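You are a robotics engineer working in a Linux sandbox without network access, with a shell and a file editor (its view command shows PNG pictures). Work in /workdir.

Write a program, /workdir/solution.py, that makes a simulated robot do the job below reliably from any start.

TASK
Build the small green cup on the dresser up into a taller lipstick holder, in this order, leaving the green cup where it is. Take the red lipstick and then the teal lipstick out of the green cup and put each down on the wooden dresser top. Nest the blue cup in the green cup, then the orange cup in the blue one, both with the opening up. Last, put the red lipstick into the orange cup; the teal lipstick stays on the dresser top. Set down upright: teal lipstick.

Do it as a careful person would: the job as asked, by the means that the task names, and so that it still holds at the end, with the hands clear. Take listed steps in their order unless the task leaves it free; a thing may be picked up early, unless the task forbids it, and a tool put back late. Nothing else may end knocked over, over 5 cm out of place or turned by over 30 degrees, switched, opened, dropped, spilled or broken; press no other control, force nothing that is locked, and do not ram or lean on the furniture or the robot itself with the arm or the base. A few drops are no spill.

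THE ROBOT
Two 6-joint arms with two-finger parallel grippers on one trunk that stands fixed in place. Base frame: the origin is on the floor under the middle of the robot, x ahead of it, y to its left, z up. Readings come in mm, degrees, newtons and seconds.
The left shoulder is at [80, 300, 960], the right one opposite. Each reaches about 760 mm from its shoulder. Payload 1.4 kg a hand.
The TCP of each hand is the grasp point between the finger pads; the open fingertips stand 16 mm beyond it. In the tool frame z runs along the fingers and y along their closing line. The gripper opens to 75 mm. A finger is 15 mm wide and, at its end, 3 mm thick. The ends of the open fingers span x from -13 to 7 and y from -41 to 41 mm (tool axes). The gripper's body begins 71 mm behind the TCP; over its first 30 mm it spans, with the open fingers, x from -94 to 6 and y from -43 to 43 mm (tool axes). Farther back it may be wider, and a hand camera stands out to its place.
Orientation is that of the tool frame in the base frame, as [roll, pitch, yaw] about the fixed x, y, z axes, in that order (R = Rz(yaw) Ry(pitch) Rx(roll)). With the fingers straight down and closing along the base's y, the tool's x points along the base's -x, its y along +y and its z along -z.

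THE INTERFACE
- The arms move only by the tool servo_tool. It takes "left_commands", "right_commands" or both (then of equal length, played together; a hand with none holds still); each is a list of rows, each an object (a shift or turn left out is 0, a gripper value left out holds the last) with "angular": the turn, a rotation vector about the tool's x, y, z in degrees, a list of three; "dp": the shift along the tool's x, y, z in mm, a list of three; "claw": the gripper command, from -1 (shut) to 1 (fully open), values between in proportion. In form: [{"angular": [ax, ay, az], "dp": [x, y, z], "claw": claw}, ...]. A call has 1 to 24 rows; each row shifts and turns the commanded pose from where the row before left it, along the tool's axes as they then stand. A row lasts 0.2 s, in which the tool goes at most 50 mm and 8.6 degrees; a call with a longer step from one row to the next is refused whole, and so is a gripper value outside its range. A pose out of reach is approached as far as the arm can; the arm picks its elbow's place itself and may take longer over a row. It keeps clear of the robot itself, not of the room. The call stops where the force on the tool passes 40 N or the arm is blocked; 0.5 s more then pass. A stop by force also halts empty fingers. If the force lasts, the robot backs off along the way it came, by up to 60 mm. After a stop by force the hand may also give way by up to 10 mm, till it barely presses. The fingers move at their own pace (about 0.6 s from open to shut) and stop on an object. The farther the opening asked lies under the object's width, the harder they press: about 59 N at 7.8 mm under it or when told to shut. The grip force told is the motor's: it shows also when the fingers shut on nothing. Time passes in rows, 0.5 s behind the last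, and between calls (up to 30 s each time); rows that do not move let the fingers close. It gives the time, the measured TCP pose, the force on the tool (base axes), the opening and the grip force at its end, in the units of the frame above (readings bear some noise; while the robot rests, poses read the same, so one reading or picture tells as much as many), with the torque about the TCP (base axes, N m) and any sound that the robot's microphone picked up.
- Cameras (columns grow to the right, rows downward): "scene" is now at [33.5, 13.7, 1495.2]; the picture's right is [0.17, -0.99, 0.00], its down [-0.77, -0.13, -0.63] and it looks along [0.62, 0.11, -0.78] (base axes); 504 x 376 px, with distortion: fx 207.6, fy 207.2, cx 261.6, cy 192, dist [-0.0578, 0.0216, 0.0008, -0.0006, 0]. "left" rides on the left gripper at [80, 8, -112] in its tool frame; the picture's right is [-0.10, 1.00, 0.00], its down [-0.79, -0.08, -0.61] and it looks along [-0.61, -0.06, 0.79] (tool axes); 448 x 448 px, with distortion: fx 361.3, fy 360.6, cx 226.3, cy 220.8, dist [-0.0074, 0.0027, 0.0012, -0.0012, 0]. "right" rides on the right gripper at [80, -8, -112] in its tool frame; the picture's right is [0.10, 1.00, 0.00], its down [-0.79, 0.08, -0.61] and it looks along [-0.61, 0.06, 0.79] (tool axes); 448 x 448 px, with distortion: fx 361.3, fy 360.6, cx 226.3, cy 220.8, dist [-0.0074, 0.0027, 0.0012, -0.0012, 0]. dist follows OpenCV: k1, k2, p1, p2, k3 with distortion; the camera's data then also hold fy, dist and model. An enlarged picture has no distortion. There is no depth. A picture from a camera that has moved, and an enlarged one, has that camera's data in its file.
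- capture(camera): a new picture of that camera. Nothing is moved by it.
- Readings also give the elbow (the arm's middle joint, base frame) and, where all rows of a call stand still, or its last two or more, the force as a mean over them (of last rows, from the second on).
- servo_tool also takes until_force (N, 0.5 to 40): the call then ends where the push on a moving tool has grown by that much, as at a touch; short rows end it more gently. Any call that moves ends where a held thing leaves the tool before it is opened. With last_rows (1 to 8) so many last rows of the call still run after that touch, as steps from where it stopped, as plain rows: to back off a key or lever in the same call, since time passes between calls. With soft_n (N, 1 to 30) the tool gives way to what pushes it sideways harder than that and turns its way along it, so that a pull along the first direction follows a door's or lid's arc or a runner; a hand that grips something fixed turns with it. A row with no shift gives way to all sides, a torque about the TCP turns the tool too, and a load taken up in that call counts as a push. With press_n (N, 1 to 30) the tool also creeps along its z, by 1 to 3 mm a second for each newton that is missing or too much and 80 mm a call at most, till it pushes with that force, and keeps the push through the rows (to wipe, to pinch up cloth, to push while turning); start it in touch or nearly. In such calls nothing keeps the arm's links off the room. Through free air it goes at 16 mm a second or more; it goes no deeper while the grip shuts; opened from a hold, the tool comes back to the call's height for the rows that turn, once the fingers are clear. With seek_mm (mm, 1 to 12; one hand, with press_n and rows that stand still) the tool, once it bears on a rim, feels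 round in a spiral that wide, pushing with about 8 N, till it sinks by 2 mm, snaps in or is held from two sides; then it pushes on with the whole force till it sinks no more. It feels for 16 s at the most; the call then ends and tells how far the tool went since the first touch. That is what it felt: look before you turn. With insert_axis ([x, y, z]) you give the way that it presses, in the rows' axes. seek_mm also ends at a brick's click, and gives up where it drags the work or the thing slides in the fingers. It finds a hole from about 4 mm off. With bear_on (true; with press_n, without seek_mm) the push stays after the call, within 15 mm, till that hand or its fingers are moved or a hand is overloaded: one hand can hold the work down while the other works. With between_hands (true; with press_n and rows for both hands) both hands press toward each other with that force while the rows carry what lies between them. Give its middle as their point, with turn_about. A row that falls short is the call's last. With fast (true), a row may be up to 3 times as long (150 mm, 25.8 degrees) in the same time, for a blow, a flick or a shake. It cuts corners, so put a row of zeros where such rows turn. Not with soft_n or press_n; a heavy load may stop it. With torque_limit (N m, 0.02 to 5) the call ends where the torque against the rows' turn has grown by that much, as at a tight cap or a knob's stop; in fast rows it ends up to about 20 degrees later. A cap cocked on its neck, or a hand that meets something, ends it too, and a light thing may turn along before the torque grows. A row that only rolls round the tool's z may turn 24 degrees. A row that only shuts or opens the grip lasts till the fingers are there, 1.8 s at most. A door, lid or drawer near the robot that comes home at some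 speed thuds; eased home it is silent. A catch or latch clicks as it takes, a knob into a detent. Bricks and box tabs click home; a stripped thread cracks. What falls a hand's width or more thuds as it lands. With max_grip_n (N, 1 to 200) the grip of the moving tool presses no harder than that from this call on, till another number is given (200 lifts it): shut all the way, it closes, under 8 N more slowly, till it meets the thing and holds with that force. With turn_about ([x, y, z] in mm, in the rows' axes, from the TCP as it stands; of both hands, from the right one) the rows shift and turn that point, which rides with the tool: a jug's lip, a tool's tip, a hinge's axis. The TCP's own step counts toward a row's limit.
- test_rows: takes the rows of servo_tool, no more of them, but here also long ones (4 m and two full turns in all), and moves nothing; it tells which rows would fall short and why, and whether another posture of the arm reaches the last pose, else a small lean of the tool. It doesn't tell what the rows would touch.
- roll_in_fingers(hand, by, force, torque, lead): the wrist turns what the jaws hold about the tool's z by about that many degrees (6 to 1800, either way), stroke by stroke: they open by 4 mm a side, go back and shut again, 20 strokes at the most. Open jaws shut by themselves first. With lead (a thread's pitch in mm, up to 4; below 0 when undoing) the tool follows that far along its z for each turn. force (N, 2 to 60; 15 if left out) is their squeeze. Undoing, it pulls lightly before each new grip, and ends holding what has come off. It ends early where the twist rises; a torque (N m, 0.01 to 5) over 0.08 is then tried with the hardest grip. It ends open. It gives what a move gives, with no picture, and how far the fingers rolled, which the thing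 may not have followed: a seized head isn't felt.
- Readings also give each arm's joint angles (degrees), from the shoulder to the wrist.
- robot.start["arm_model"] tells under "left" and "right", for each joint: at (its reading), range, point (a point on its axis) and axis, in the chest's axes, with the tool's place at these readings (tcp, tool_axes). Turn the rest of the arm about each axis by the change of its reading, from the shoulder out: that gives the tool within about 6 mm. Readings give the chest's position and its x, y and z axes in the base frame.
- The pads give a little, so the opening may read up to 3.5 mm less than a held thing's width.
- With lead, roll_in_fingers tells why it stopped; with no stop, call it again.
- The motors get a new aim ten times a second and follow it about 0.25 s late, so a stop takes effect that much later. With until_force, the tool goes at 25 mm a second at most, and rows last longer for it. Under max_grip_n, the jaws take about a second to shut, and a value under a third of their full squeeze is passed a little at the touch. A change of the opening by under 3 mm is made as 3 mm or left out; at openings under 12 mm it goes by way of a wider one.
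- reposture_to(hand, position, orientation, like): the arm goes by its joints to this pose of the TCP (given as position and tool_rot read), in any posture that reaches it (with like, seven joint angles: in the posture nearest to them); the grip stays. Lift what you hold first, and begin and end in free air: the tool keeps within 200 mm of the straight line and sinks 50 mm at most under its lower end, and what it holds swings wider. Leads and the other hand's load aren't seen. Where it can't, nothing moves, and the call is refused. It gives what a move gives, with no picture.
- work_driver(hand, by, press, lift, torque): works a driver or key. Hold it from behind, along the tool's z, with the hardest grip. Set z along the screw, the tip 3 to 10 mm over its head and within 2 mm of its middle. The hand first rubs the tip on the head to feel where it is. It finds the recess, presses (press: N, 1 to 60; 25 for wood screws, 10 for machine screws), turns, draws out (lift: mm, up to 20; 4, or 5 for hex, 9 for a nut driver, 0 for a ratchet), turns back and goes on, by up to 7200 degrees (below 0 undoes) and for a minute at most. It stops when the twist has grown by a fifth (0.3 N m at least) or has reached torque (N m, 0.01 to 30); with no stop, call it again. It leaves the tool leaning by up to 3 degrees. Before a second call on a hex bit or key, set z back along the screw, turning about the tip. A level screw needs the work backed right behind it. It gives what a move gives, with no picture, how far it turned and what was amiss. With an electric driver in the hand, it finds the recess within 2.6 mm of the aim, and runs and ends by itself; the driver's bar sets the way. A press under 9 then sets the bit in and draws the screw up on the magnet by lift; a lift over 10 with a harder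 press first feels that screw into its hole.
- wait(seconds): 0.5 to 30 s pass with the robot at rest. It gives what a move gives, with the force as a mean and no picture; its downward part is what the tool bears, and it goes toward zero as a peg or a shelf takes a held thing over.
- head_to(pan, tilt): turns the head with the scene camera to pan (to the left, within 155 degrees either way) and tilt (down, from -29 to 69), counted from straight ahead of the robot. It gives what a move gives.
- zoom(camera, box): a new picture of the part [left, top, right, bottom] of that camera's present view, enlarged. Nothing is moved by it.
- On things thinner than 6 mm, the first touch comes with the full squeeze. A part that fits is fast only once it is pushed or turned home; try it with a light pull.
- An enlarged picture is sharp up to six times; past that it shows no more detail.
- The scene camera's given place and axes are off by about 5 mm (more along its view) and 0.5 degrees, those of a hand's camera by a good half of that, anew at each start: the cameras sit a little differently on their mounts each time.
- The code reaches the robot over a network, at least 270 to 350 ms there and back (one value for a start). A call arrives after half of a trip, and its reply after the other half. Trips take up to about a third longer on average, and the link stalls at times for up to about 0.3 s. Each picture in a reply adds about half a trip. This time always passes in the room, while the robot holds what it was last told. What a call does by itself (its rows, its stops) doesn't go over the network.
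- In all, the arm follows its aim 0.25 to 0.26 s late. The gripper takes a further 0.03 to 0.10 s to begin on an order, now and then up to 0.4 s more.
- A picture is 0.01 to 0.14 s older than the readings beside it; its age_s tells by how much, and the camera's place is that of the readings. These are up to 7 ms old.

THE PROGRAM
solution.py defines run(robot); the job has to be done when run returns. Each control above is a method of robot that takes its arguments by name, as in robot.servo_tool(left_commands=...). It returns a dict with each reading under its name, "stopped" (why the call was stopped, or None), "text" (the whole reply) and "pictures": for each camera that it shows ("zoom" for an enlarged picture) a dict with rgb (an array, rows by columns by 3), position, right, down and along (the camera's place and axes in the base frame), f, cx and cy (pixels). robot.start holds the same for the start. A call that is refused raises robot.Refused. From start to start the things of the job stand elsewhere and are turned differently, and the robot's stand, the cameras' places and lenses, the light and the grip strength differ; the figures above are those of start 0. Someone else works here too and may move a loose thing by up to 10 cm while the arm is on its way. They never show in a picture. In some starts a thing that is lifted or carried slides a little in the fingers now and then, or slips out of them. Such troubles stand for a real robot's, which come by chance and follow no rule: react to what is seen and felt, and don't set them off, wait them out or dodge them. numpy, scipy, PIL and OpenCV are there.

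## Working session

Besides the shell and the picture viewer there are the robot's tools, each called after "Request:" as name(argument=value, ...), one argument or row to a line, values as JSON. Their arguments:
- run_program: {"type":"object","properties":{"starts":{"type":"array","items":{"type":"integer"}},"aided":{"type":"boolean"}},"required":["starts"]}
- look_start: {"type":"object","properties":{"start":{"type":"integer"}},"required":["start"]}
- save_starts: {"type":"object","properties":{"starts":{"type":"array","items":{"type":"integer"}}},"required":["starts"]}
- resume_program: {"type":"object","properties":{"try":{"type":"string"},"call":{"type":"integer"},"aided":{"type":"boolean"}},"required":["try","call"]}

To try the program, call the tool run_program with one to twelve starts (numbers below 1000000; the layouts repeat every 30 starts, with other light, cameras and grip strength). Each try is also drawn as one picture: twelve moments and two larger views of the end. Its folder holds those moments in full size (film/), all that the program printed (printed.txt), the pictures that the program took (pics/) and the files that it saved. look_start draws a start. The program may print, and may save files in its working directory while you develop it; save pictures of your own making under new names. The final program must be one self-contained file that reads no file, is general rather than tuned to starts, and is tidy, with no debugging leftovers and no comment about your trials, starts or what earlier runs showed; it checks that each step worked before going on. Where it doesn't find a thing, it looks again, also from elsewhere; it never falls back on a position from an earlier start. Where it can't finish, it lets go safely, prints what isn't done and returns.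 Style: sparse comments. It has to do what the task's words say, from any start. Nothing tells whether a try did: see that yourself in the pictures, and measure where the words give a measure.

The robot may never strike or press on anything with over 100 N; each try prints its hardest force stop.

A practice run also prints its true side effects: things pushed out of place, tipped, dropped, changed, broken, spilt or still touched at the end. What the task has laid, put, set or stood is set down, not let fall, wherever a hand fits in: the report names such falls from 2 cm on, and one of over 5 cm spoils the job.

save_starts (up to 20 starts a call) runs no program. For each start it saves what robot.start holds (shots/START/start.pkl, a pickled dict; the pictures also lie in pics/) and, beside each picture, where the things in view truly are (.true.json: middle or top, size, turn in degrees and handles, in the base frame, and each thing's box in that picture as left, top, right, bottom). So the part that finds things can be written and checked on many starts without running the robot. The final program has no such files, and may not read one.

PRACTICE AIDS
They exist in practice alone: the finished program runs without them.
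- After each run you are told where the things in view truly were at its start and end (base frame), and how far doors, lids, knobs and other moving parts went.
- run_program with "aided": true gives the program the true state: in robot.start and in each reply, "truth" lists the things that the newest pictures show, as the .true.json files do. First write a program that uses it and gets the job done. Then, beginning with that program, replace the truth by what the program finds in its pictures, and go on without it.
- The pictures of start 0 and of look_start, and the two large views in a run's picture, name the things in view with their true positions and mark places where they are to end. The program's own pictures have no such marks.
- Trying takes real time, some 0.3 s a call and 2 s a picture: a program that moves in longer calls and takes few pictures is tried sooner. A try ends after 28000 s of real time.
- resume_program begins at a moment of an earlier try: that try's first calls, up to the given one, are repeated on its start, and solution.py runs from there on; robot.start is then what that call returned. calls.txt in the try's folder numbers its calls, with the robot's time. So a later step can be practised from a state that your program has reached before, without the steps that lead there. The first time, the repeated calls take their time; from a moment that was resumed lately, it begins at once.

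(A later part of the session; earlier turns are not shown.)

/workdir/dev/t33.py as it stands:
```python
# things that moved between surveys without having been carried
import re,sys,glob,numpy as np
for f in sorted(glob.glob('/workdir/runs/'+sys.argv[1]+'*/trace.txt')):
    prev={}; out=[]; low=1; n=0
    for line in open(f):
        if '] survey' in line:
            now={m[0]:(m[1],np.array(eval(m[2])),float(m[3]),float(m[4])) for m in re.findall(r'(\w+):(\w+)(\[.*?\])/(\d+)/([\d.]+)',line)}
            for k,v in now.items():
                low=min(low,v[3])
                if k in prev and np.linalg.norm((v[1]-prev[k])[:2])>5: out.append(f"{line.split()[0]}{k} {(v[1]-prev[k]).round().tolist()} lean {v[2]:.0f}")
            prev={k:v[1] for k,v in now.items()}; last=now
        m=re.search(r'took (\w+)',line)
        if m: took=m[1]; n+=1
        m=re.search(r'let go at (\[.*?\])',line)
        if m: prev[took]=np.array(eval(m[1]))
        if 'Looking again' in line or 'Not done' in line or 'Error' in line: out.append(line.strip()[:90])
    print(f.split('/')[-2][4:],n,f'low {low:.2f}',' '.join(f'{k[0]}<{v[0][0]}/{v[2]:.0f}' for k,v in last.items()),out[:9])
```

```bash
cd /workdir/dev; cp ../solution.py sol_014.py; python3 t33.py 014 | cut -c1-200; sed -n 20,62p ../runs/014_start6006/trace.txt | cut -c1-250
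```

```text
start3009 7 low 0.81 g<N/0 b<g/3 o<b/3 t<N/0 r<o/0 ['[42]red [-8.0, -1.0, -0.0] lean 0', 'Looking again: the orange one has met something on its way down.', 'Looking again: the orange one has met some
start3013 6 low 0.82 g<N/0 b<g/1 o<b/2 t<N/0 r<o/0 ['Looking again: the orange one has met something on its way down.', 'Looking again: the orange one has met something on its way down.']
start6001 5 low 0.79 g<N/1 b<g/1 o<b/0 t<N/0 r<o/0 []
start6003 5 low 0.85 g<N/0 b<g/1 o<b/2 t<N/0 r<o/0 []
start6004 5 low 0.82 g<N/0 b<g/2 o<b/2 t<N/0 r<o/0 []
start6005 5 low 0.73 g<N/0 b<g/2 o<b/2 t<N/0 r<o/0 []
start6006 1 low 0.82 g<N/1 b<N/1 o<N/0 t<N/0 r<N/0 ['Looking again: the teal one is not seen in the hand.', 'Looking again: the teal one has met something on its way down.', 'Looking again: the teal o
start6007 5 low 0.72 g<N/0 b<g/2 o<b/2 t<N/0 r<o/0 ['[149]red [-5.0, -2.0, 0.0] lean 0']
start6015 5 low 0.72 g<N/0 b<g/2 o<b/1 t<N/0 r<o/0 []
start6017 5 low 0.81 g<N/0 b<g/0 o<b/1 t<N/0 r<o/0 []
start6019 5 low 0.77 g<N/0 b<g/2 o<b/2 t<N/0 r<o/0 []
start6020 5 low 0.70 g<N/0 b<g/1 o<b/1 t<N/0 r<o/0 ['[37]red [6.0, 0.0, -0.0] lean 0']
[33]     lower of 16.7: [-5.1, -5.6, -7.3, -7.8, -7.9, -7.9] middle [619.4, 169.8, 878.3]
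[35]     move 1 miss [1.8, 0.5, 0.3] 0.5
[36]     move 1 miss [0.4, -0.2, 1.5] 0.5
[36] let go at [620.0, 170.0, 877.5] in None
[40] survey green:None[537.9, 60.3, 865.3]/0/0.98 blue:None[531.2, 179.2, 870.3]/1/0.94 orange:None[613.2, -197.1, 865.6]/0/0.97 teal:green[532.6, 50.6, 882.9]/0/0.90 red:None[618.8, 170.1, 877.3]/0/0.83
[41]     move 1 miss [-0.1, 0.2, -2.1] 0.2
[42]   look True [479.5, 10.8, 959.9] az 37 tilt 57 err [1.9, -10.9, 0.1] sc [0.86, 0.32] chi 1 n [135.0, 50.0]
[43]     move 1 miss [-0.4, -0.5, -0.1] 0.3
[44]   look True [504.7, 32.4, 928.9] az 38 tilt 55 err [0.3, -9.4, -0.3] sc [0.72, 0.33] chi 1 n [182.0, 49.0]
[45]     move 1 miss [0.3, -2.4, -0.6] 0.3
[46]     move 1 miss [1.4, 1.0, 1.2] 0.4
[47]     move 1 miss [0.1, -0.2, -0.7] 0.2
[48]   look True [526.2, 44.4, 911.8] az 37 tilt 55 err [0.6, -9.9, -0.7] sc [0.68, 0.45] chi 0 n [181.0, 45.0]
[50]     move 1 miss [-1.8, -2.9, -9.7] 1.5
  [51] look setback: the teal one is not seen in the hand (array([0.68344127, 0.45047619]), np.float64(0.17002771568319136), array([181.000001,  45.000001]))
  [51] take setback: the teal one is not seen in the hand 
Looking again: the teal one is not seen in the hand.
[53]     move 1 miss [-0.5, -1.1, -2.8] 0.4
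[68]     move 2 miss [0.7, -0.5, 0.9] 0.3
[69]   look None [640.5, -29.8, 933.6] az 22 tilt 55 err [1.3, -9.6, -0.9] held [15.3, 0.0, 23.5] lean 0.0 [0.41, 0.36, 0.71, 10.39]
[70]     move 1 miss [-1.4, -1.0, -4.5] 0.7
[71]   look None [638.0, -31.0, 907.8] az 22 tilt 54 err [1.2, -9.7, -0.9] held [-3.3, 0.1, 11.8] lean 3.3 [0.34, 0.58, 2.5, 22.07]
[74]     lower of 34.1: [-1.1, -0.5, -1.4] middle [652.4, -25.6, 902.4]
  [74] let_go setback: the teal one has met something on its way down 
Looking again: the teal one has met something on its way down.
[76]     move 1 miss [0.8, 0.3, 0.0] 0.3
[96]     move 1 miss [-0.7, -0.5, -3.3] 0.6
[97]   look None [667.3, -90.2, 907.7] az 23 tilt 57 err [1.1, -9.9, -0.8] held [-3.3, 0.1, 11.7] lean 0.5 [0.52, 0.24, 1.58, 10.9]
[98]     move 1 miss [5.0, 1.2, 15.6] 2.0
[99]   look None [673.2, -88.5, 905.4] az 23 tilt 59 err [0.9, -10.0, -0.7] held [-3.3, 0.0, 11.7] lean 2.1 [0.58, 0.24, 1.37, 14.82]
[102]     lower of 32.8: [0.5, 0.0, 0.0] middle [688.7, -83.1, 902.8]
  [102] let_go setback: the teal one has met something on its way down 
Looking again: the teal one has met something on its way down.
[104]     move 1 miss [1.0, -0.2, -0.3] 0.4
[113]     move 1 miss [-1.3, -1.5, -3.0] 0.5
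[114]   look None [637.1, -31.0, 908.1] az 23 tilt 57 err [0.9, -9.8, -0.8] held [-3.4, 0.1, 11.8] lean 0.4 [0.58, 0.38, 1.72, 10.29]
[115]     move 1 miss [4.8, 2.7, 15.7] 2.1
[116]   look None [642.8, -27.3, 905.6] az 23 tilt 59 err [0.8, -9.9, -0.7] held [-3.4, 0.1, 11.8] lean 2.1 [0.58, 0.38, 1.6, 15.89]
[119]     lower of 33.0: [0.6, -0.2, -0.1] middle [657.8, -20.9, 902.8]
  [119] let_go setback: the teal one has met something on its way down 
Looking again: the teal one has met something on its way down.
[121]     move 1 miss [0.2, 0.3, -0.2] 0.1
[136]     move 1 miss [-1.8, 1.0, -4.1] 0.3
```

```bash
cd /workdir/dev; grep -n -A32 "took orange" ../runs/014_start3009/trace.txt | head -60 | cut -c1-230
```

```text
94:[119] took orange right [537.4, -215.3, 883.6] az 8 tilt 65 opening 56.7
95-[120]     move 1 miss [0.5, -0.9, 0.5] 0.2
96-[121]   look True [533.2, 32.4, 986.6] az 22 tilt 66 err [-14.3, 1.4, 9.8] sc [0.91] chi 0 n [125.0] held [13.7, 0.1, 16.0] lean 0.2 [0.92, 0.97, 0.32, 0.42]
97-[122]     move 2 miss [0.4, 0.1, 3.2] 0.2
98-[123]     move 1 miss [-0.4, -0.2, 0.5] 0.0
99-[124]   look True [624.9, 2.7, 976.0] az 23 tilt 66 err [-14.9, 3.8, 9.0] sc [0.89] chi 1 n [107.0] held [13.7, 0.1, 16.2] lean 0.1 [0.96, 0.97, 0.32, 0.15]
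100-[125]     move 1 miss [-0.6, 0.4, -2.6] 0.5
101-[126]     move 1 miss [0.9, 0.1, 1.1] 0.2
102-[127]   look True [625.9, 0.4, 977.3] az 23 tilt 66 err [-15.0, 4.0, 8.3] sc [0.92] chi 0 n [119.0] held [13.7, 0.1, 16.2] lean 0.1 [0.96, 0.97, 0.43, 0.12]
103-[128]     move 1 miss [0.5, 0.2, 4.0] 0.8
104-[129]   look True [626.0, 0.3, 962.8] az 23 tilt 67 err [-15.1, 3.8, 9.4] sc [0.75] chi 0 n [31.0] held [13.5, 0.1, 16.4] lean 0.8 [1.0, 1.0, 1.15, 0.45]
105-[132]     lower of 12.4: [-0.8, -0.7, -1.0] middle [637.7, 5.0, 943.2]
106-  [132] let_go setback: the orange one has met something on its way down 
107-Looking again: the orange one has met something on its way down.
108-[134]     move 1 miss [0.8, 0.2, -3.4] 0.3
109-[149]     move 1 miss [-0.6, 0.4, 1.5] 0.1
110-[150]   look True [530.7, 33.7, 990.3] az 22 tilt 66 err [-15.6, 2.3, 10.4] sc [0.92] chi 0 n [122.0] held [13.5, 0.1, 16.2] lean 0.4 [0.99, 0.97, 0.73, 0.33]
111-[151]     move 2 miss [-0.9, 0.6, -0.3] 0.4
112-[152]     move 1 miss [-0.7, 0.3, -0.6] 0.4
113-[153]   look True [624.0, 2.4, 975.8] az 22 tilt 66 err [-15.7, 4.7, 10.0] sc [0.91] chi 0 n [104.0] held [13.6, 0.1, 15.9] lean 0.5 [1.0, 0.99, 0.77, 0.16]
114-[154]     move 1 miss [0.2, 0.8, 0.5] 0.1
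115-[155]   look True [626.0, 2.1, 977.4] az 22 tilt 67 err [-15.9, 4.9, 9.9] sc [0.91] chi 0 n [118.0] held [13.7, 0.1, 15.8] lean 0.1 [0.98, 0.98, 0.83, 0.16]
116-[156]     move 1 miss [0.8, 0.4, 5.0] 0.6
117-[157]   look True [626.3, 1.3, 962.0] az 23 tilt 68 err [-15.9, 4.7, 9.9] sc [0.8] chi 0 n [37.0] held [13.6, 0.1, 15.9] lean 0.8 [1.0, 1.0, 1.66, 0.54]
118-[160]     lower of 12.3: [-0.2, -0.6, 0.2] middle [639.2, 7.3, 944.1]
119-  [160] let_go setback: the orange one has met something on its way down 
120-Looking again: the orange one has met something on its way down.
121-[162]     move 1 miss [-0.6, -0.4, -2.8] 0.2
122-[180]     move 2 miss [-0.4, 0.3, 0.0] 0.2
123-[181]   look True [594.5, 104.2, 912.9] az 29 tilt 66 err [-16.6, 4.3, 8.7] sc [0.83] chi 0 n [33.0] held [14.2, -0.0, 14.8] lean 4.0 [0.79, 0.92, 3.26, 1.07]
124-[182]     move 1 miss [-0.3, 0.0, 0.1] 0.2
125-[183]   look True [594.5, 104.7, 892.5] az 29 tilt 70 err [-17.1, 3.9, 8.4] sc [0.84] chi 0 n [33.0] held [15.2, 0.3, 13.4] lean 1.2 [0.7, 0.79, 1.65, 1.56]
126-[189]     lower of 16.2: [-5.4, -4.2, -7.8, -8.5, -8.7, -8.8] middle [601.6, 108.8, 865.0]
--
143:[210] took orange right [596.2, 103.8, 883.8] az 30 tilt 65 opening 57.0
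144-[211]     move 1 miss [1.7, 0.2, 0.8] 0.4
145-[212]   look True [534.0, 36.4, 988.7] az 23 tilt 66 err [-16.8, 4.7, 8.6] sc [0.92] chi 1 n [122.0] held [11.0, -0.8, 18.7] lean 2.2 [0.69, 0.97, 2.7, 2.0]
146-[213]     move 2 miss [-1.1, -0.8, -3.4] 0.7
147-[214]     move 1 miss [-0.1, -0.6, -1.6] 0.4
148-[215]   look True [622.7, -0.1, 973.1] az 22 tilt 68 err [-16.2, 4.7, 8.2] sc [0.93] chi 0 n [120.0] held [11.0, -0.8, 18.8] lean 0.3 [1.0, 1.0, 0.06, 0.03]
149-[216]     move 1 miss [-0.5, 0.0, -1.7] 0.3
150-[217]   look True [622.2, 0.4, 972.8] az 22 tilt 68 err [-15.7, 4.2, 8.6] sc [0.9] chi 0 n [122.0] held [11.0, -0.8, 18.8] lean 0.3 [1.0, 1.0, 0.11, 0.03]
151-[218]     move 1 miss [-0.2, -0.5, -2.3] 0.4
152-[219]     move 1 miss [0.7, 0.1, -0.2] 0.2
153-[220]   look True [622.5, 1.4, 973.8] az 22 tilt 68 err [-15.5, 3.7, 8.3] sc [0.95] chi 0 n [120.0] held [11.0, -0.8, 18.8] lean 0.2 [1.0, 1.0, 0.08, 0.02]
154-[221]     move 1 miss [0.8, 0.8, 4.3] 0.9
155-[222]   look True [622.9, 2.0, 959.4] az 22 tilt 69 err [-15.3, 2.9, 9.0] sc [0.98] chi 1 n [59.0] held [10.9, -0.8, 18.7] lean 1.0 [1.0, 1.0, 1.31, 0.27]
156-[225]     lower of 12.5: [-0.4, -0.9, -0.8] middle [638.1, 7.8, 942.1]
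157-  [225] let_go setback: the orange one has met something on its way down 
158-Looking again: the orange one has met something on its way down.
159-[227]     move 1 miss [-1.4, 0.4, -3.6] 0.2
160-[241]     move 1 miss [0.2, -0.8, 0.3] 0.2
161-[242]   look True [531.2, 32.7, 983.1] az 23 tilt 68 err [-16.7, 2.3, 8.9] sc [0.92] chi 0 n [125.0] held [10.7, -0.9, 18.1] lean 0.8 [0.99, 1.0, 1.68, 0.48]
162-[243]     move 2 miss [0.0, -0.2, -0.1] 0.3
163-[244]     move 1 miss [-0.8, -0.9, 0.2] 0.4
164-[245]   look True [621.2, 2.1, 975.1] az 22 tilt 68 err [-16.4, 4.5, 9.7] sc [0.94] chi 0 n [119.0] held [10.8, -0.9, 18.0] lean 0.6 [0.98, 1.0, 1.48, 0.34]
165-[246]     move 1 miss [-1.0, 0.1, -3.1] 0.3
166-[247]     move 1 miss [-0.8, -0.6, -2.4] 0.6
167-[248]     move 1 miss [0.9, 0.4, 0.5] 0.3
168-[249]   look True [623.2, 1.3, 974.6] az 23 tilt 69 err [-16.7, 4.6, 9.3] sc [0.92] chi 0 n [118.0] held [10.9, -0.9, 18.0] lean 0.1 [0.98, 1.0, 1.19, 0.29]
```

```bash
cd /workdir/dev; wc -l p[0-9]_*.py; cat p0_base.py p1_things.py p2_vision.py
```

```text
  111 p0_base.py
  126 p1_things.py
  214 p2_vision.py
   39 p3_hand.py
  262 p4_arm.py
  214 p5_survey.py
  198 p6_plan.py
  235 p7_job.py
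 1399 total
"""Builds the green cup up into a lipstick holder.

The head camera keeps a model of the five things. Each grasp and set-down is planned on that model
and then steered by the hand camera, since the hand is not quite where the motors say it is.
"""
import contextlib
import copy

import cv2
import numpy as np
from scipy import ndimage
from scipy.spatial.transform import Rotation

TABLE = 840.0
UP = np.array([0.0, 0.0, 1.0])


def unit(v):
    v = np.asarray(v, float)
    return v / np.maximum(np.linalg.norm(v, axis=-1, keepdims=True), 1e-9)


def norm(v):
    return float(np.linalg.norm(v))


def turn(vector):
    return Rotation.from_rotvec(vector).as_matrix()


def turn_vector(matrix):
    return Rotation.from_matrix(matrix).as_rotvec()


def turn_onto(a, b):
    axis = np.cross(a, b)
    if norm(axis) < 1e-6:
        axis = across(a)[0] * 1e-9
    return turn(unit(axis) * np.arctan2(norm(axis), a @ b))


def across(axis):
    first = unit(np.cross(axis, UP if abs(axis[2]) < 0.9 else [1.0, 0.0, 0.0]))
    return first, np.cross(axis, first)


def angle(a, b):
    return float(np.degrees(np.arctan2(norm(np.cross(a, b)), a @ b)))


def doubt(shift, degrees):
    """The covariance of a shift and a turn."""
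    return np.diag(np.r_[np.ones(3) * shift, np.radians(np.ones(3) * degrees)]) ** 2


def shortfall(have, want):
    """A cost: 0 with the wanted margin, 1 with none, and steeply more below that."""
    return np.maximum(1 - have / want, 0) ** 2 + 6 * np.maximum(-have / want, 0)


def risk(gap, want, harm):
    """A cost: 0 with the wanted gap, slight down to half of it, and about `harm` with none."""
    lack = np.maximum(1 - gap / want, 0)
    return 0.5 * lack ** 2 + harm * lack ** 4


def heading(degrees):
    return np.array([np.cos(np.radians(degrees)), np.sin(np.radians(degrees)), 0.0])


def tool_axes(azimuth, tilt):
    """Fingers `tilt` degrees up from straight down, toward `azimuth`, closing level."""
    z = heading(azimuth) * np.sin(np.radians(tilt)) - UP * np.cos(np.radians(tilt))
    y = heading(azimuth + 90)
    return np.column_stack([np.cross(y, z), y, z])


class Pose:
    def __init__(self, p, axes):
        self.p, self.axes = np.array(p, float), np.array(axes, float)

    def __matmul__(self, other):
        return Pose(self.p + self.axes @ other.p, self.axes @ other.axes)

    def inverse(self):
        return Pose(-self.axes.T @ self.p, self.axes.T)

    def apply(self, points):
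        return np.asarray(points, float) @ self.axes.T + self.p

    def shifted(self, by):
        return Pose(self.p + by, self.axes)

    def displaced(self, twist):
        return Pose(self.p + twist[:3], turn(twist[3:]) @ self.axes)

    def twist_to(self, other):
        return np.r_[other.p - self.p, turn_vector(other.axes @ self.axes.T)]

    def toward(self, other, part):
        spin = turn_vector(self.axes.T @ other.axes)
        return Pose(self.p + part * (other.p - self.p), self.axes @ turn(part * spin))

    def gap(self, other):
        return norm(other.p - self.p), np.degrees(norm(turn_vector(self.axes.T @ other.axes)))


class Setback(Exception):
    """A step has failed; the job goes on from a fresh look."""


# The things are bodies of revolution; a profile lists (radius, height) from the foot's middle round.
def cup_profile(foot, rim, height, wall):
    return [(0, 0), (foot - 5, 0), (foot - 1.8, 1.8), (foot, 5), (rim, height - 0.5), (rim - 0.5, height),
            (rim - wall, height), (foot - wall, 4), (0, 4)]


LIPSTICK = [(0, 0), (9.8, 0), (10.4, 0.8), (10.4, 73.5), (8.9, 75), (0, 75)]
CAP_LENGTH = 48.0
PROFILES = {"green": cup_profile(27.3, 33, 50.7, 2.9), "blue": cup_profile(25.1, 30, 60.6, 3.3),
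            "orange": cup_profile(23.1, 29, 51, 3.7), "teal": LIPSTICK, "red": LIPSTICK}
CUPS, LIPSTICKS = ("green", "blue", "orange"), ("red", "teal")
# How far above a cup's foot the next cup comes to rest in it.
SEAT = {("blue", "green"): 24.5, ("orange", "blue"): 39.5, ("orange", "green"): 6.0}
FLOOR = 6.0


class Thing:
    def __init__(self, name, middle, axis=UP):
        self.name, self.middle, self.axis = name, np.array(middle, float), unit(axis)
        self.profile = np.array(PROFILES[name], float)
        self.radius, self.height = self.profile.max(axis=0)
        self.foot_radius = self.profile[:4, 0].max()
        self.profile[:, 1] -= self.height / 2
        self.holder = None
        self.doubt = doubt(1.5, 0.3)

    @property
    def top(self):
        return self.middle + self.axis * self.height / 2

    @property
    def foot(self):
        return self.middle - self.axis * self.height / 2

    @property
    def lean(self):
        return angle(self.axis, UP)

    def moved(self, pose):
        other = copy.copy(self)
        other.middle, other.axis = pose.apply(self.middle), pose.axes @ self.axis
        return other

    def with_doubt(self, shift, degrees):
        other = copy.copy(self)
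        other.doubt = doubt(shift, degrees)
        return other

    def seat(self, name):
        """Where the middle of that thing lies when it is in this cup."""
        height = max(h for r, h in PROFILES[name])
        return self.foot + self.axis * (SEAT.get((name, self.name), FLOOR) + height / 2)

    def distance(self, points):
        """How far the points are from the thing, taken as solid."""
        local = points - self.middle
        h = local @ self.axis
        radius = np.interp(h, [-self.height / 2, self.height / 2], [self.foot_radius, self.radius])
        side = np.sqrt(np.maximum((local * local).sum(axis=-1) - h * h, 0)) - radius
        end = np.abs(h) - self.height / 2
        return np.hypot(np.maximum(side, 0), np.maximum(end, 0)) + np.minimum(np.maximum(side, end), 0)

    def ring(self, phases):
        a, b = across(self.axis)
        return np.outer(np.cos(phases), a) + np.outer(np.sin(phases), b)

    def corners(self, count=16):
        ring = self.ring(np.arange(count) * 2 * np.pi / count)
        return np.vstack([self.middle + r * ring + h * self.axis for r, h in self.profile if r > 0])

    def hit(self, origin, rays):
        """The multiple of each ray at which it first meets the surface."""
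        start = origin - self.middle
        h0, dh = start @ self.axis, rays @ self.axis
        p0, dp = start - h0 * self.axis, rays - np.outer(dh, self.axis)
        pp, pd, dd = p0 @ p0, dp @ p0, (dp * dp).sum(axis=1)
        first = np.full(len(rays), np.inf)
        with np.errstate(all="ignore"):
            for (r1, h1), (r2, h2) in zip(self.profile, self.profile[1:]):
                if h1 == h2:
                    t = (h1 - h0) / dh
                    r = np.sqrt(pp + 2 * t * pd + t * t * dd)
                    found = [(t, (r - r1) * (r - r2) <= 0)]
                else:
                    slope = (r2 - r1) / (h2 - h1)
                    r0, dr = r1 + slope * (h0 - h1), slope * dh
                    a, b = dd - dr * dr, pd - r0 * dr
                    root = np.sqrt(b * b - a * (pp - r0 * r0))
                    found = [(t, (h0 + t * dh - h1) * (h0 + t * dh - h2) <= 0)
                             for t in ((-b - root) / a, (root - b) / a)]
                for t, inside in found:
                    first = np.where(inside & (t > 0) & (t < first), t, first)
        return first

    def outline(self, eye):
        """Points where the surface turns away from the eye or a cap ends, with tangents and outward normals."""
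        local = eye - self.middle
        eye_h = local @ self.axis
        eye_r = local - eye_h * self.axis
        steps = np.diff(self.profile, axis=0)
        normals = unit(np.column_stack([steps[:, 1], -steps[:, 0]]))
        ring = self.ring(np.arange(0, 2 * np.pi, 2.0 / self.radius))
        parts = []
        if self.name in LIPSTICKS:
            seam = self.ring(np.arange(0, 2 * np.pi, 1.2 / self.radius))
            seam = seam[seam @ unit(eye_r) > 0.4]
            parts.append((self.top - CAP_LENGTH * self.axis + (self.radius + 0.3) * seam, np.cross(self.axis, seam),
                          np.tile(-self.axis, (len(seam), 1))))
        for i, (r, h) in enumerate(self.profile[:-1]):
            if i:
                points = self.middle + r * ring + h * self.axis
                before, after = (n[0] * ring + n[1] * self.axis for n in normals[i - 1:i + 1])
                keep = ((eye - points) * before).sum(axis=1) * ((eye - points) * after).sum(axis=1) < 0
                parts.append((points[keep], np.cross(self.axis, ring[keep]), (before + after)[keep]))
            dr, dh = steps[i]
            cosine = (r + dr / dh * (eye_h - h)) / max(norm(eye_r), 1e-6) if dh > 3 else 1
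            if abs(cosine) < 1:
                along = np.linspace(0, 1, int(dh / 2) + 2)[1:-1, None]
                for side in (-1, 1):
                    out = cosine * unit(eye_r) + side * np.sqrt(1 - cosine ** 2) * np.cross(self.axis, unit(eye_r))
                    points = self.middle + (r + along * dr) * out + (h + along * dh) * self.axis
                    parts.append((points, np.tile(dr * out + dh * self.axis, (len(points), 1)),
                                  np.tile(out, (len(points), 1))))
        return [np.vstack(part) for part in zip(*parts)]


# Hue from and to, and the least saturation, of each colour in linear light, where sheen leaves the hue alone.
COLOURS = {"red": (-2, 9.7, 0.5), "orange": (9.7, 16.7, 0.55), "warm": (-2, 16.7, 0.55), "wood": (15, 38, 0.6),
           "green": (60, 142, 0.5), "teal": (160, 203, 0.42), "blue": (194, 230, 0.36)}
WOOD = np.array([2.15, 1.0, 0.327])


def linear(rgb):
    return ((cv2.GaussianBlur(rgb.astype(np.float32), (0, 0), 0.8) + 10) / 265) ** 2.2


def colour_masks(light):
    hue, saturation, value = cv2.split(cv2.cvtColor(light.astype(np.float32), cv2.COLOR_RGB2HSV))
    hue = (hue + 30) % 360 - 30
    masks = {name: (hue > low) & (hue <= high) & (saturation > least) & (value > 0.01)
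             for name, (low, high, least) in COLOURS.items()}
    shade = masks["red"] & (value < 0.25) & (hue > 4)
    return {**masks, "red": masks["red"] & ~shade, "orange": masks["orange"] | shade}


def colour_cast(rgb):
    """The tint of light and camera, judged by the wood of the dresser top."""
    light = linear(rgb)
    wood = np.median(light[colour_masks(light)["wood"]], axis=0)
    return (wood / wood[1] / WOOD) ** [0.9, 0, 0.45]


class View:
    def __init__(self, picture, cast=1.0):
        self.f = np.array([picture["f"], picture.get("fy", picture["f"])], float)
        self.centre = np.array([picture["cx"], picture["cy"]], float)
        rgb = np.ascontiguousarray(picture["rgb"], np.uint8)
        if "dist" in picture:
            lens = np.array([[self.f[0], 0, self.centre[0]], [0, self.f[1], self.centre[1]], [0, 0, 1]])
            rgb = cv2.undistort(rgb, lens, np.array(picture["dist"], float))
        axes = np.column_stack([picture["right"], picture["down"], picture["along"]])
        self.pose = Pose(picture["position"], Rotation.from_matrix(axes).as_matrix())
        self.rgb, self.size = rgb, np.array(rgb.shape[1::-1])
        self.lab = cv2.cvtColor(rgb.astype(np.float32) / 255, cv2.COLOR_RGB2Lab)
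        self.masks = colour_masks(linear(rgb) / cast)
        self.hidden = self.blocked = np.zeros(rgb.shape[:2], np.uint8)

    def pixels(self, points):
        local = self.pose.inverse().apply(points)
        return self.centre + self.f * local[..., :2] / np.maximum(local[..., 2:], 1.0)

    def rays(self, pixels):
        flat = (np.asarray(pixels, float) - self.centre) / self.f
        return np.concatenate([flat, np.ones_like(flat[..., :1])], axis=-1) @ self.pose.axes.T

    def at_height(self, pixels, z):
        rays = self.rays(pixels)
        return self.pose.p + rays * (z - self.pose.p[2]) / rays[..., 2:]

    def hide(self, points):
        hull = cv2.convexHull(np.clip(self.pixels(points), -5000, 5000).astype(np.int32))
        self.hidden = cv2.fillConvexPoly(self.blocked, hull, 1)

    def hide_colours(self, names, sought):
        """Leaves out what shows these colours, since such things may stand before the one that is sought."""
        covered = (sum(self.masks[name] for name in names) > 0) & ~self.masks[sought]
        self.hidden = cv2.dilate(cv2.erode(covered.astype(np.uint8), np.ones((3, 3))), np.ones((5, 5))) | self.blocked

    def mask_of(self, name):
        return self.masks["warm" if name in ("red", "orange") else name]

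    def sample(self, image, pixels, border=0):
        grid = pixels.astype(np.float32)
        return cv2.remap(image.astype(np.float32), grid[..., 0], grid[..., 1], cv2.INTER_LINEAR,
                         borderValue=border)

    def first_seen(self, pixels, things, coloured=False):
        """The index of the thing that each pixel shows, -1 for none (or, if asked, for a lipstick's metal base)."""
        rays = self.rays(pixels.reshape(-1, 2))
        depth = np.array([thing.hit(self.pose.p, rays) for thing in things])
        seen = np.where(np.isfinite(depth.min(axis=0)), depth.argmin(axis=0), -1)
        for i, thing in enumerate(things):
            if coloured and thing.name in LIPSTICKS:
                mine = np.flatnonzero(seen == i)
                points = self.pose.p + rays[mine] * depth[i, mine, None]
                seen[mine[(thing.top - points) @ thing.axis > CAP_LENGTH]] = -1
        return seen.reshape(pixels.shape[:-1])

    def edges(self, thing, things, reach):
        """Looks for the thing's outline within `reach` pixels of where its model puts it.

        Gives the visible outline points, their normals in the picture, the edge found along each
        normal and its weight (0 where there is none).
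        """
        points, tangents, outward = thing.outline(self.pose.p)
        rays = points - self.pose.p
        here = self.pixels(points)
        along = unit(self.pixels(points + 0.1 * unit(tangents)) - here)
        normal = along[:, ::-1] * [1, -1]
        normal *= np.sign(((self.pixels(points + 0.1 * outward) - here) * normal).sum(axis=1))[:, None]
        keep = np.min([other.hit(self.pose.p, rays + 0.2 * unit(outward)) for other in things], axis=0) > 1
        keep &= ((here > 3) & (here < self.size - 4)).all(axis=1) & (rays @ self.pose.axes[:, 2] > 20)
        if keep.any():
            keep &= self.sample(self.hidden, here[:, None])[:, 0] == 0
        points, here, normal, along = points[keep], here[keep], normal[keep], along[keep]
        if not len(points):
            return points, normal, here, np.zeros(0)
        offsets = np.arange(-reach - 3, reach + 3.1, 0.5)
        lines = here[:, None] + offsets[:, None] * normal[:, None]
        colour = np.mean([self.sample(self.lab, lines + side * along[:, None]) for side in (-1, 0, 1)], axis=0)
        change = colour[:, 8:-4] - colour[:, 4:-8]
        strength = np.linalg.norm(change * [0.7, 1, 1], axis=2)
        own = self.sample(self.mask_of(thing.name), lines)
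        inner, outer = own[:, :-12], own[:, 12:]
        beyond = self.first_seen(here + 2 * normal, things)
        names = np.array([other.name for other in things] + [""])[beyond]
        inside = names == thing.name
        alike = ~inside & np.isin(names, ("red", "orange")) & (thing.name in ("red", "orange"))
        score = strength * (0.15 + 0.85 * inner) * np.where(alike[:, None], 1, 1 - 0.85 * outer)
        if thing.name in LIPSTICKS:
            metal = (thing.top - points) @ thing.axis > CAP_LENGTH + 0.5
            score[metal] = 0.4 * strength[metal]
        inside &= thing.name in CUPS
        score[inside] = np.maximum(-change[inside, :, 0], 0)
        score *= self.sample(self.hidden, lines, 1)[:, 6:-6] == 0
        score *= np.exp(-0.5 * (offsets[6:-6] / reach) ** 2)
        best, rows = score.argmax(axis=1), np.arange(len(points))
        peak = np.where(inside[:, None], -change[..., 0], strength)
        for _ in range(3):
            best = np.clip(best, 1, score.shape[1] - 2)
            best += np.argmax([peak[rows, best + k] for k in (-1, 0, 1)], axis=0) - 1
        good = (best > 0) & (best < score.shape[1] - 1) & (score.max(axis=1) > 4)
        best = np.clip(best, 1, score.shape[1] - 2)
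        low, middle, high = (peak[rows, best + k] for k in (-1, 0, 1))
        fraction = np.clip(0.5 * (low - high) / np.minimum(low - 2 * middle + high, -1e-6), -1, 1)
        found = here + (offsets[6:-6][best] + 0.5 * fraction)[:, None] * normal
        return points, normal, found, good * np.clip(score.max(axis=1) / 12, 0, 1) * np.where(inside, 0.5, 1)

    def outline_count(self, thing, things):
        return len(self.edges(thing, things, 2)[0])

    def fit(self, things, others=(), hand=None, mount=None, play=None, reaches=(10, 7, 5, 4, 3, 3, 3)):
        """Moves the things till their outlines lie on the picture's edges.

        A camera on a hand moves too, the hand being thought at `hand` with the covariance `play`.
        Gives for each thing the share of its visible outline that was matched, and how many points that is.
        """
        starts = [(thing.middle.copy(), thing.axis.copy()) for thing in things]
        size = 6 * len(things) + 6
        prior = np.zeros((size, size))
        for i, block in enumerate([thing.doubt for thing in things] + [np.eye(6) * 1e-12 if play is None else play]):
            prior[6 * i:6 * i + 6, 6 * i:6 * i + 6] = np.linalg.inv(block)
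        hand, mount = hand or self.pose, mount or Pose(np.zeros(3), np.eye(3))
        for reach in reaches:
            now = self.pose @ mount.inverse()
            rows, misses, weights, owners = [], [], [], []
            for i, thing in enumerate(things):
                points, normal, found, weight = self.edges(thing, [*things, *others], reach)
                local = self.pose.inverse().apply(points)
                sideways = normal * self.f / local[:, 2:]
                pull = np.column_stack([sideways, -(sideways * local[:, :2]).sum(axis=1) / local[:, 2]]) @ self.pose.axes.T
                row = np.zeros((len(points), size))
                row[:, 6 * i:6 * i + 6] = np.hstack([pull, np.cross(points - thing.middle, pull)])
                row[:, -6:] = -np.hstack([pull, np.cross(points - now.p, pull)])
                rows.append(row)
                misses.append(((found - self.pixels(points)) * normal).sum(axis=1))
                weights.append(weight)
                owners.append(np.full(len(points), i))
            rows, misses, weights, owners = (np.concatenate(v) for v in (rows, misses, weights, owners))
            drift = np.concatenate([np.r_[thing.middle - middle, np.cross(axis, thing.axis)]
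                                    for thing, (middle, axis) in zip(things, starts)]
                                   + [hand.twist_to(now)])
            step = np.zeros(size)
            for scale in np.geomspace(reach, max(0.6, reach / 6), 5):
                robust = weights / (1 + ((misses - rows @ step) / scale) ** 2) ** 2 / (2 * scale) ** 2
                information = prior + rows.T @ (robust[:, None] * rows)
                step = np.linalg.solve(information, rows.T @ (robust * misses) - prior @ drift)
            for i, thing in enumerate(things):
                thing.middle = thing.middle + step[6 * i:6 * i + 3]
                thing.axis = turn(step[6 * i + 3:6 * i + 6]) @ thing.axis
            self.pose = now.displaced(step[-6:]) @ mount
        self.covariance = np.linalg.inv(information)
        matched = (weights > 0) & (np.abs(misses - rows @ step) < 1.5)
        return [(matched[owners == i].sum() / max((owners == i).sum(), 1), int(matched[owners == i].sum()))
                for i in range(len(things))]

    def grid(self, things, margin, step):
        pixels = self.pixels(np.vstack([thing.corners() for thing in things]))
        low = np.clip(pixels.min(axis=0) - margin, -80, self.size + 80)
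        high = np.clip(pixels.max(axis=0) + margin, -80, self.size + 80)
        return np.stack(np.meshgrid(*(np.arange(a, b + step, step) for a, b in zip(low, high))), axis=-1)

    def best_shift(self, things, others=(), reach=75, step=3):
        """The shift in pixels that lays the things best over their colours."""
        grid = self.grid(things, 0, step)
        seen = self.first_seen(grid, [*things, *others], coloured=True)
        pad = int(reach // step)
        wide = np.stack(np.meshgrid(*(grid[0, 0, k] + step * np.arange(-pad, grid.shape[1 - k] + pad)
                                      for k in (0, 1))), axis=-1)
        known = 1 - self.sample(self.hidden, wide, 1)
        score = 0
        for i, thing in enumerate(things):
            votes = (1.6 * self.sample(self.mask_of(thing.name), wide) - 0.6) * known
            score = score + cv2.matchTemplate(votes, (seen == i).astype(np.float32), cv2.TM_CCORR)
        span = np.arange(-pad, pad + 1) * step
        score = score - 2e-5 * max((seen >= 0).sum(), 1) * (span[:, None] ** 2 + span ** 2)
        row, column = np.unravel_index(np.argmax(score), score.shape)
        return np.array([span[column], span[row]], float)

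    def overlap(self, thing, others=(), cells=40):
        """How well the thing's model covers the patch of its colour, from 0 to 1."""
        span = np.ptp(self.pixels(thing.corners()), axis=0).max()
        grid = self.grid([thing], 0.2 * span, 1.4 * span / cells)
        known = self.sample(self.hidden, grid, 1) == 0
        seen = self.first_seen(grid, [thing, *others], coloured=True)
        own = (self.sample(self.mask_of(thing.name), grid) > 0.5) & known & (seen < 1)
        mine = (seen == 0) & known
        return (mine & own).sum() / max((mine | own).sum(), 10)
```

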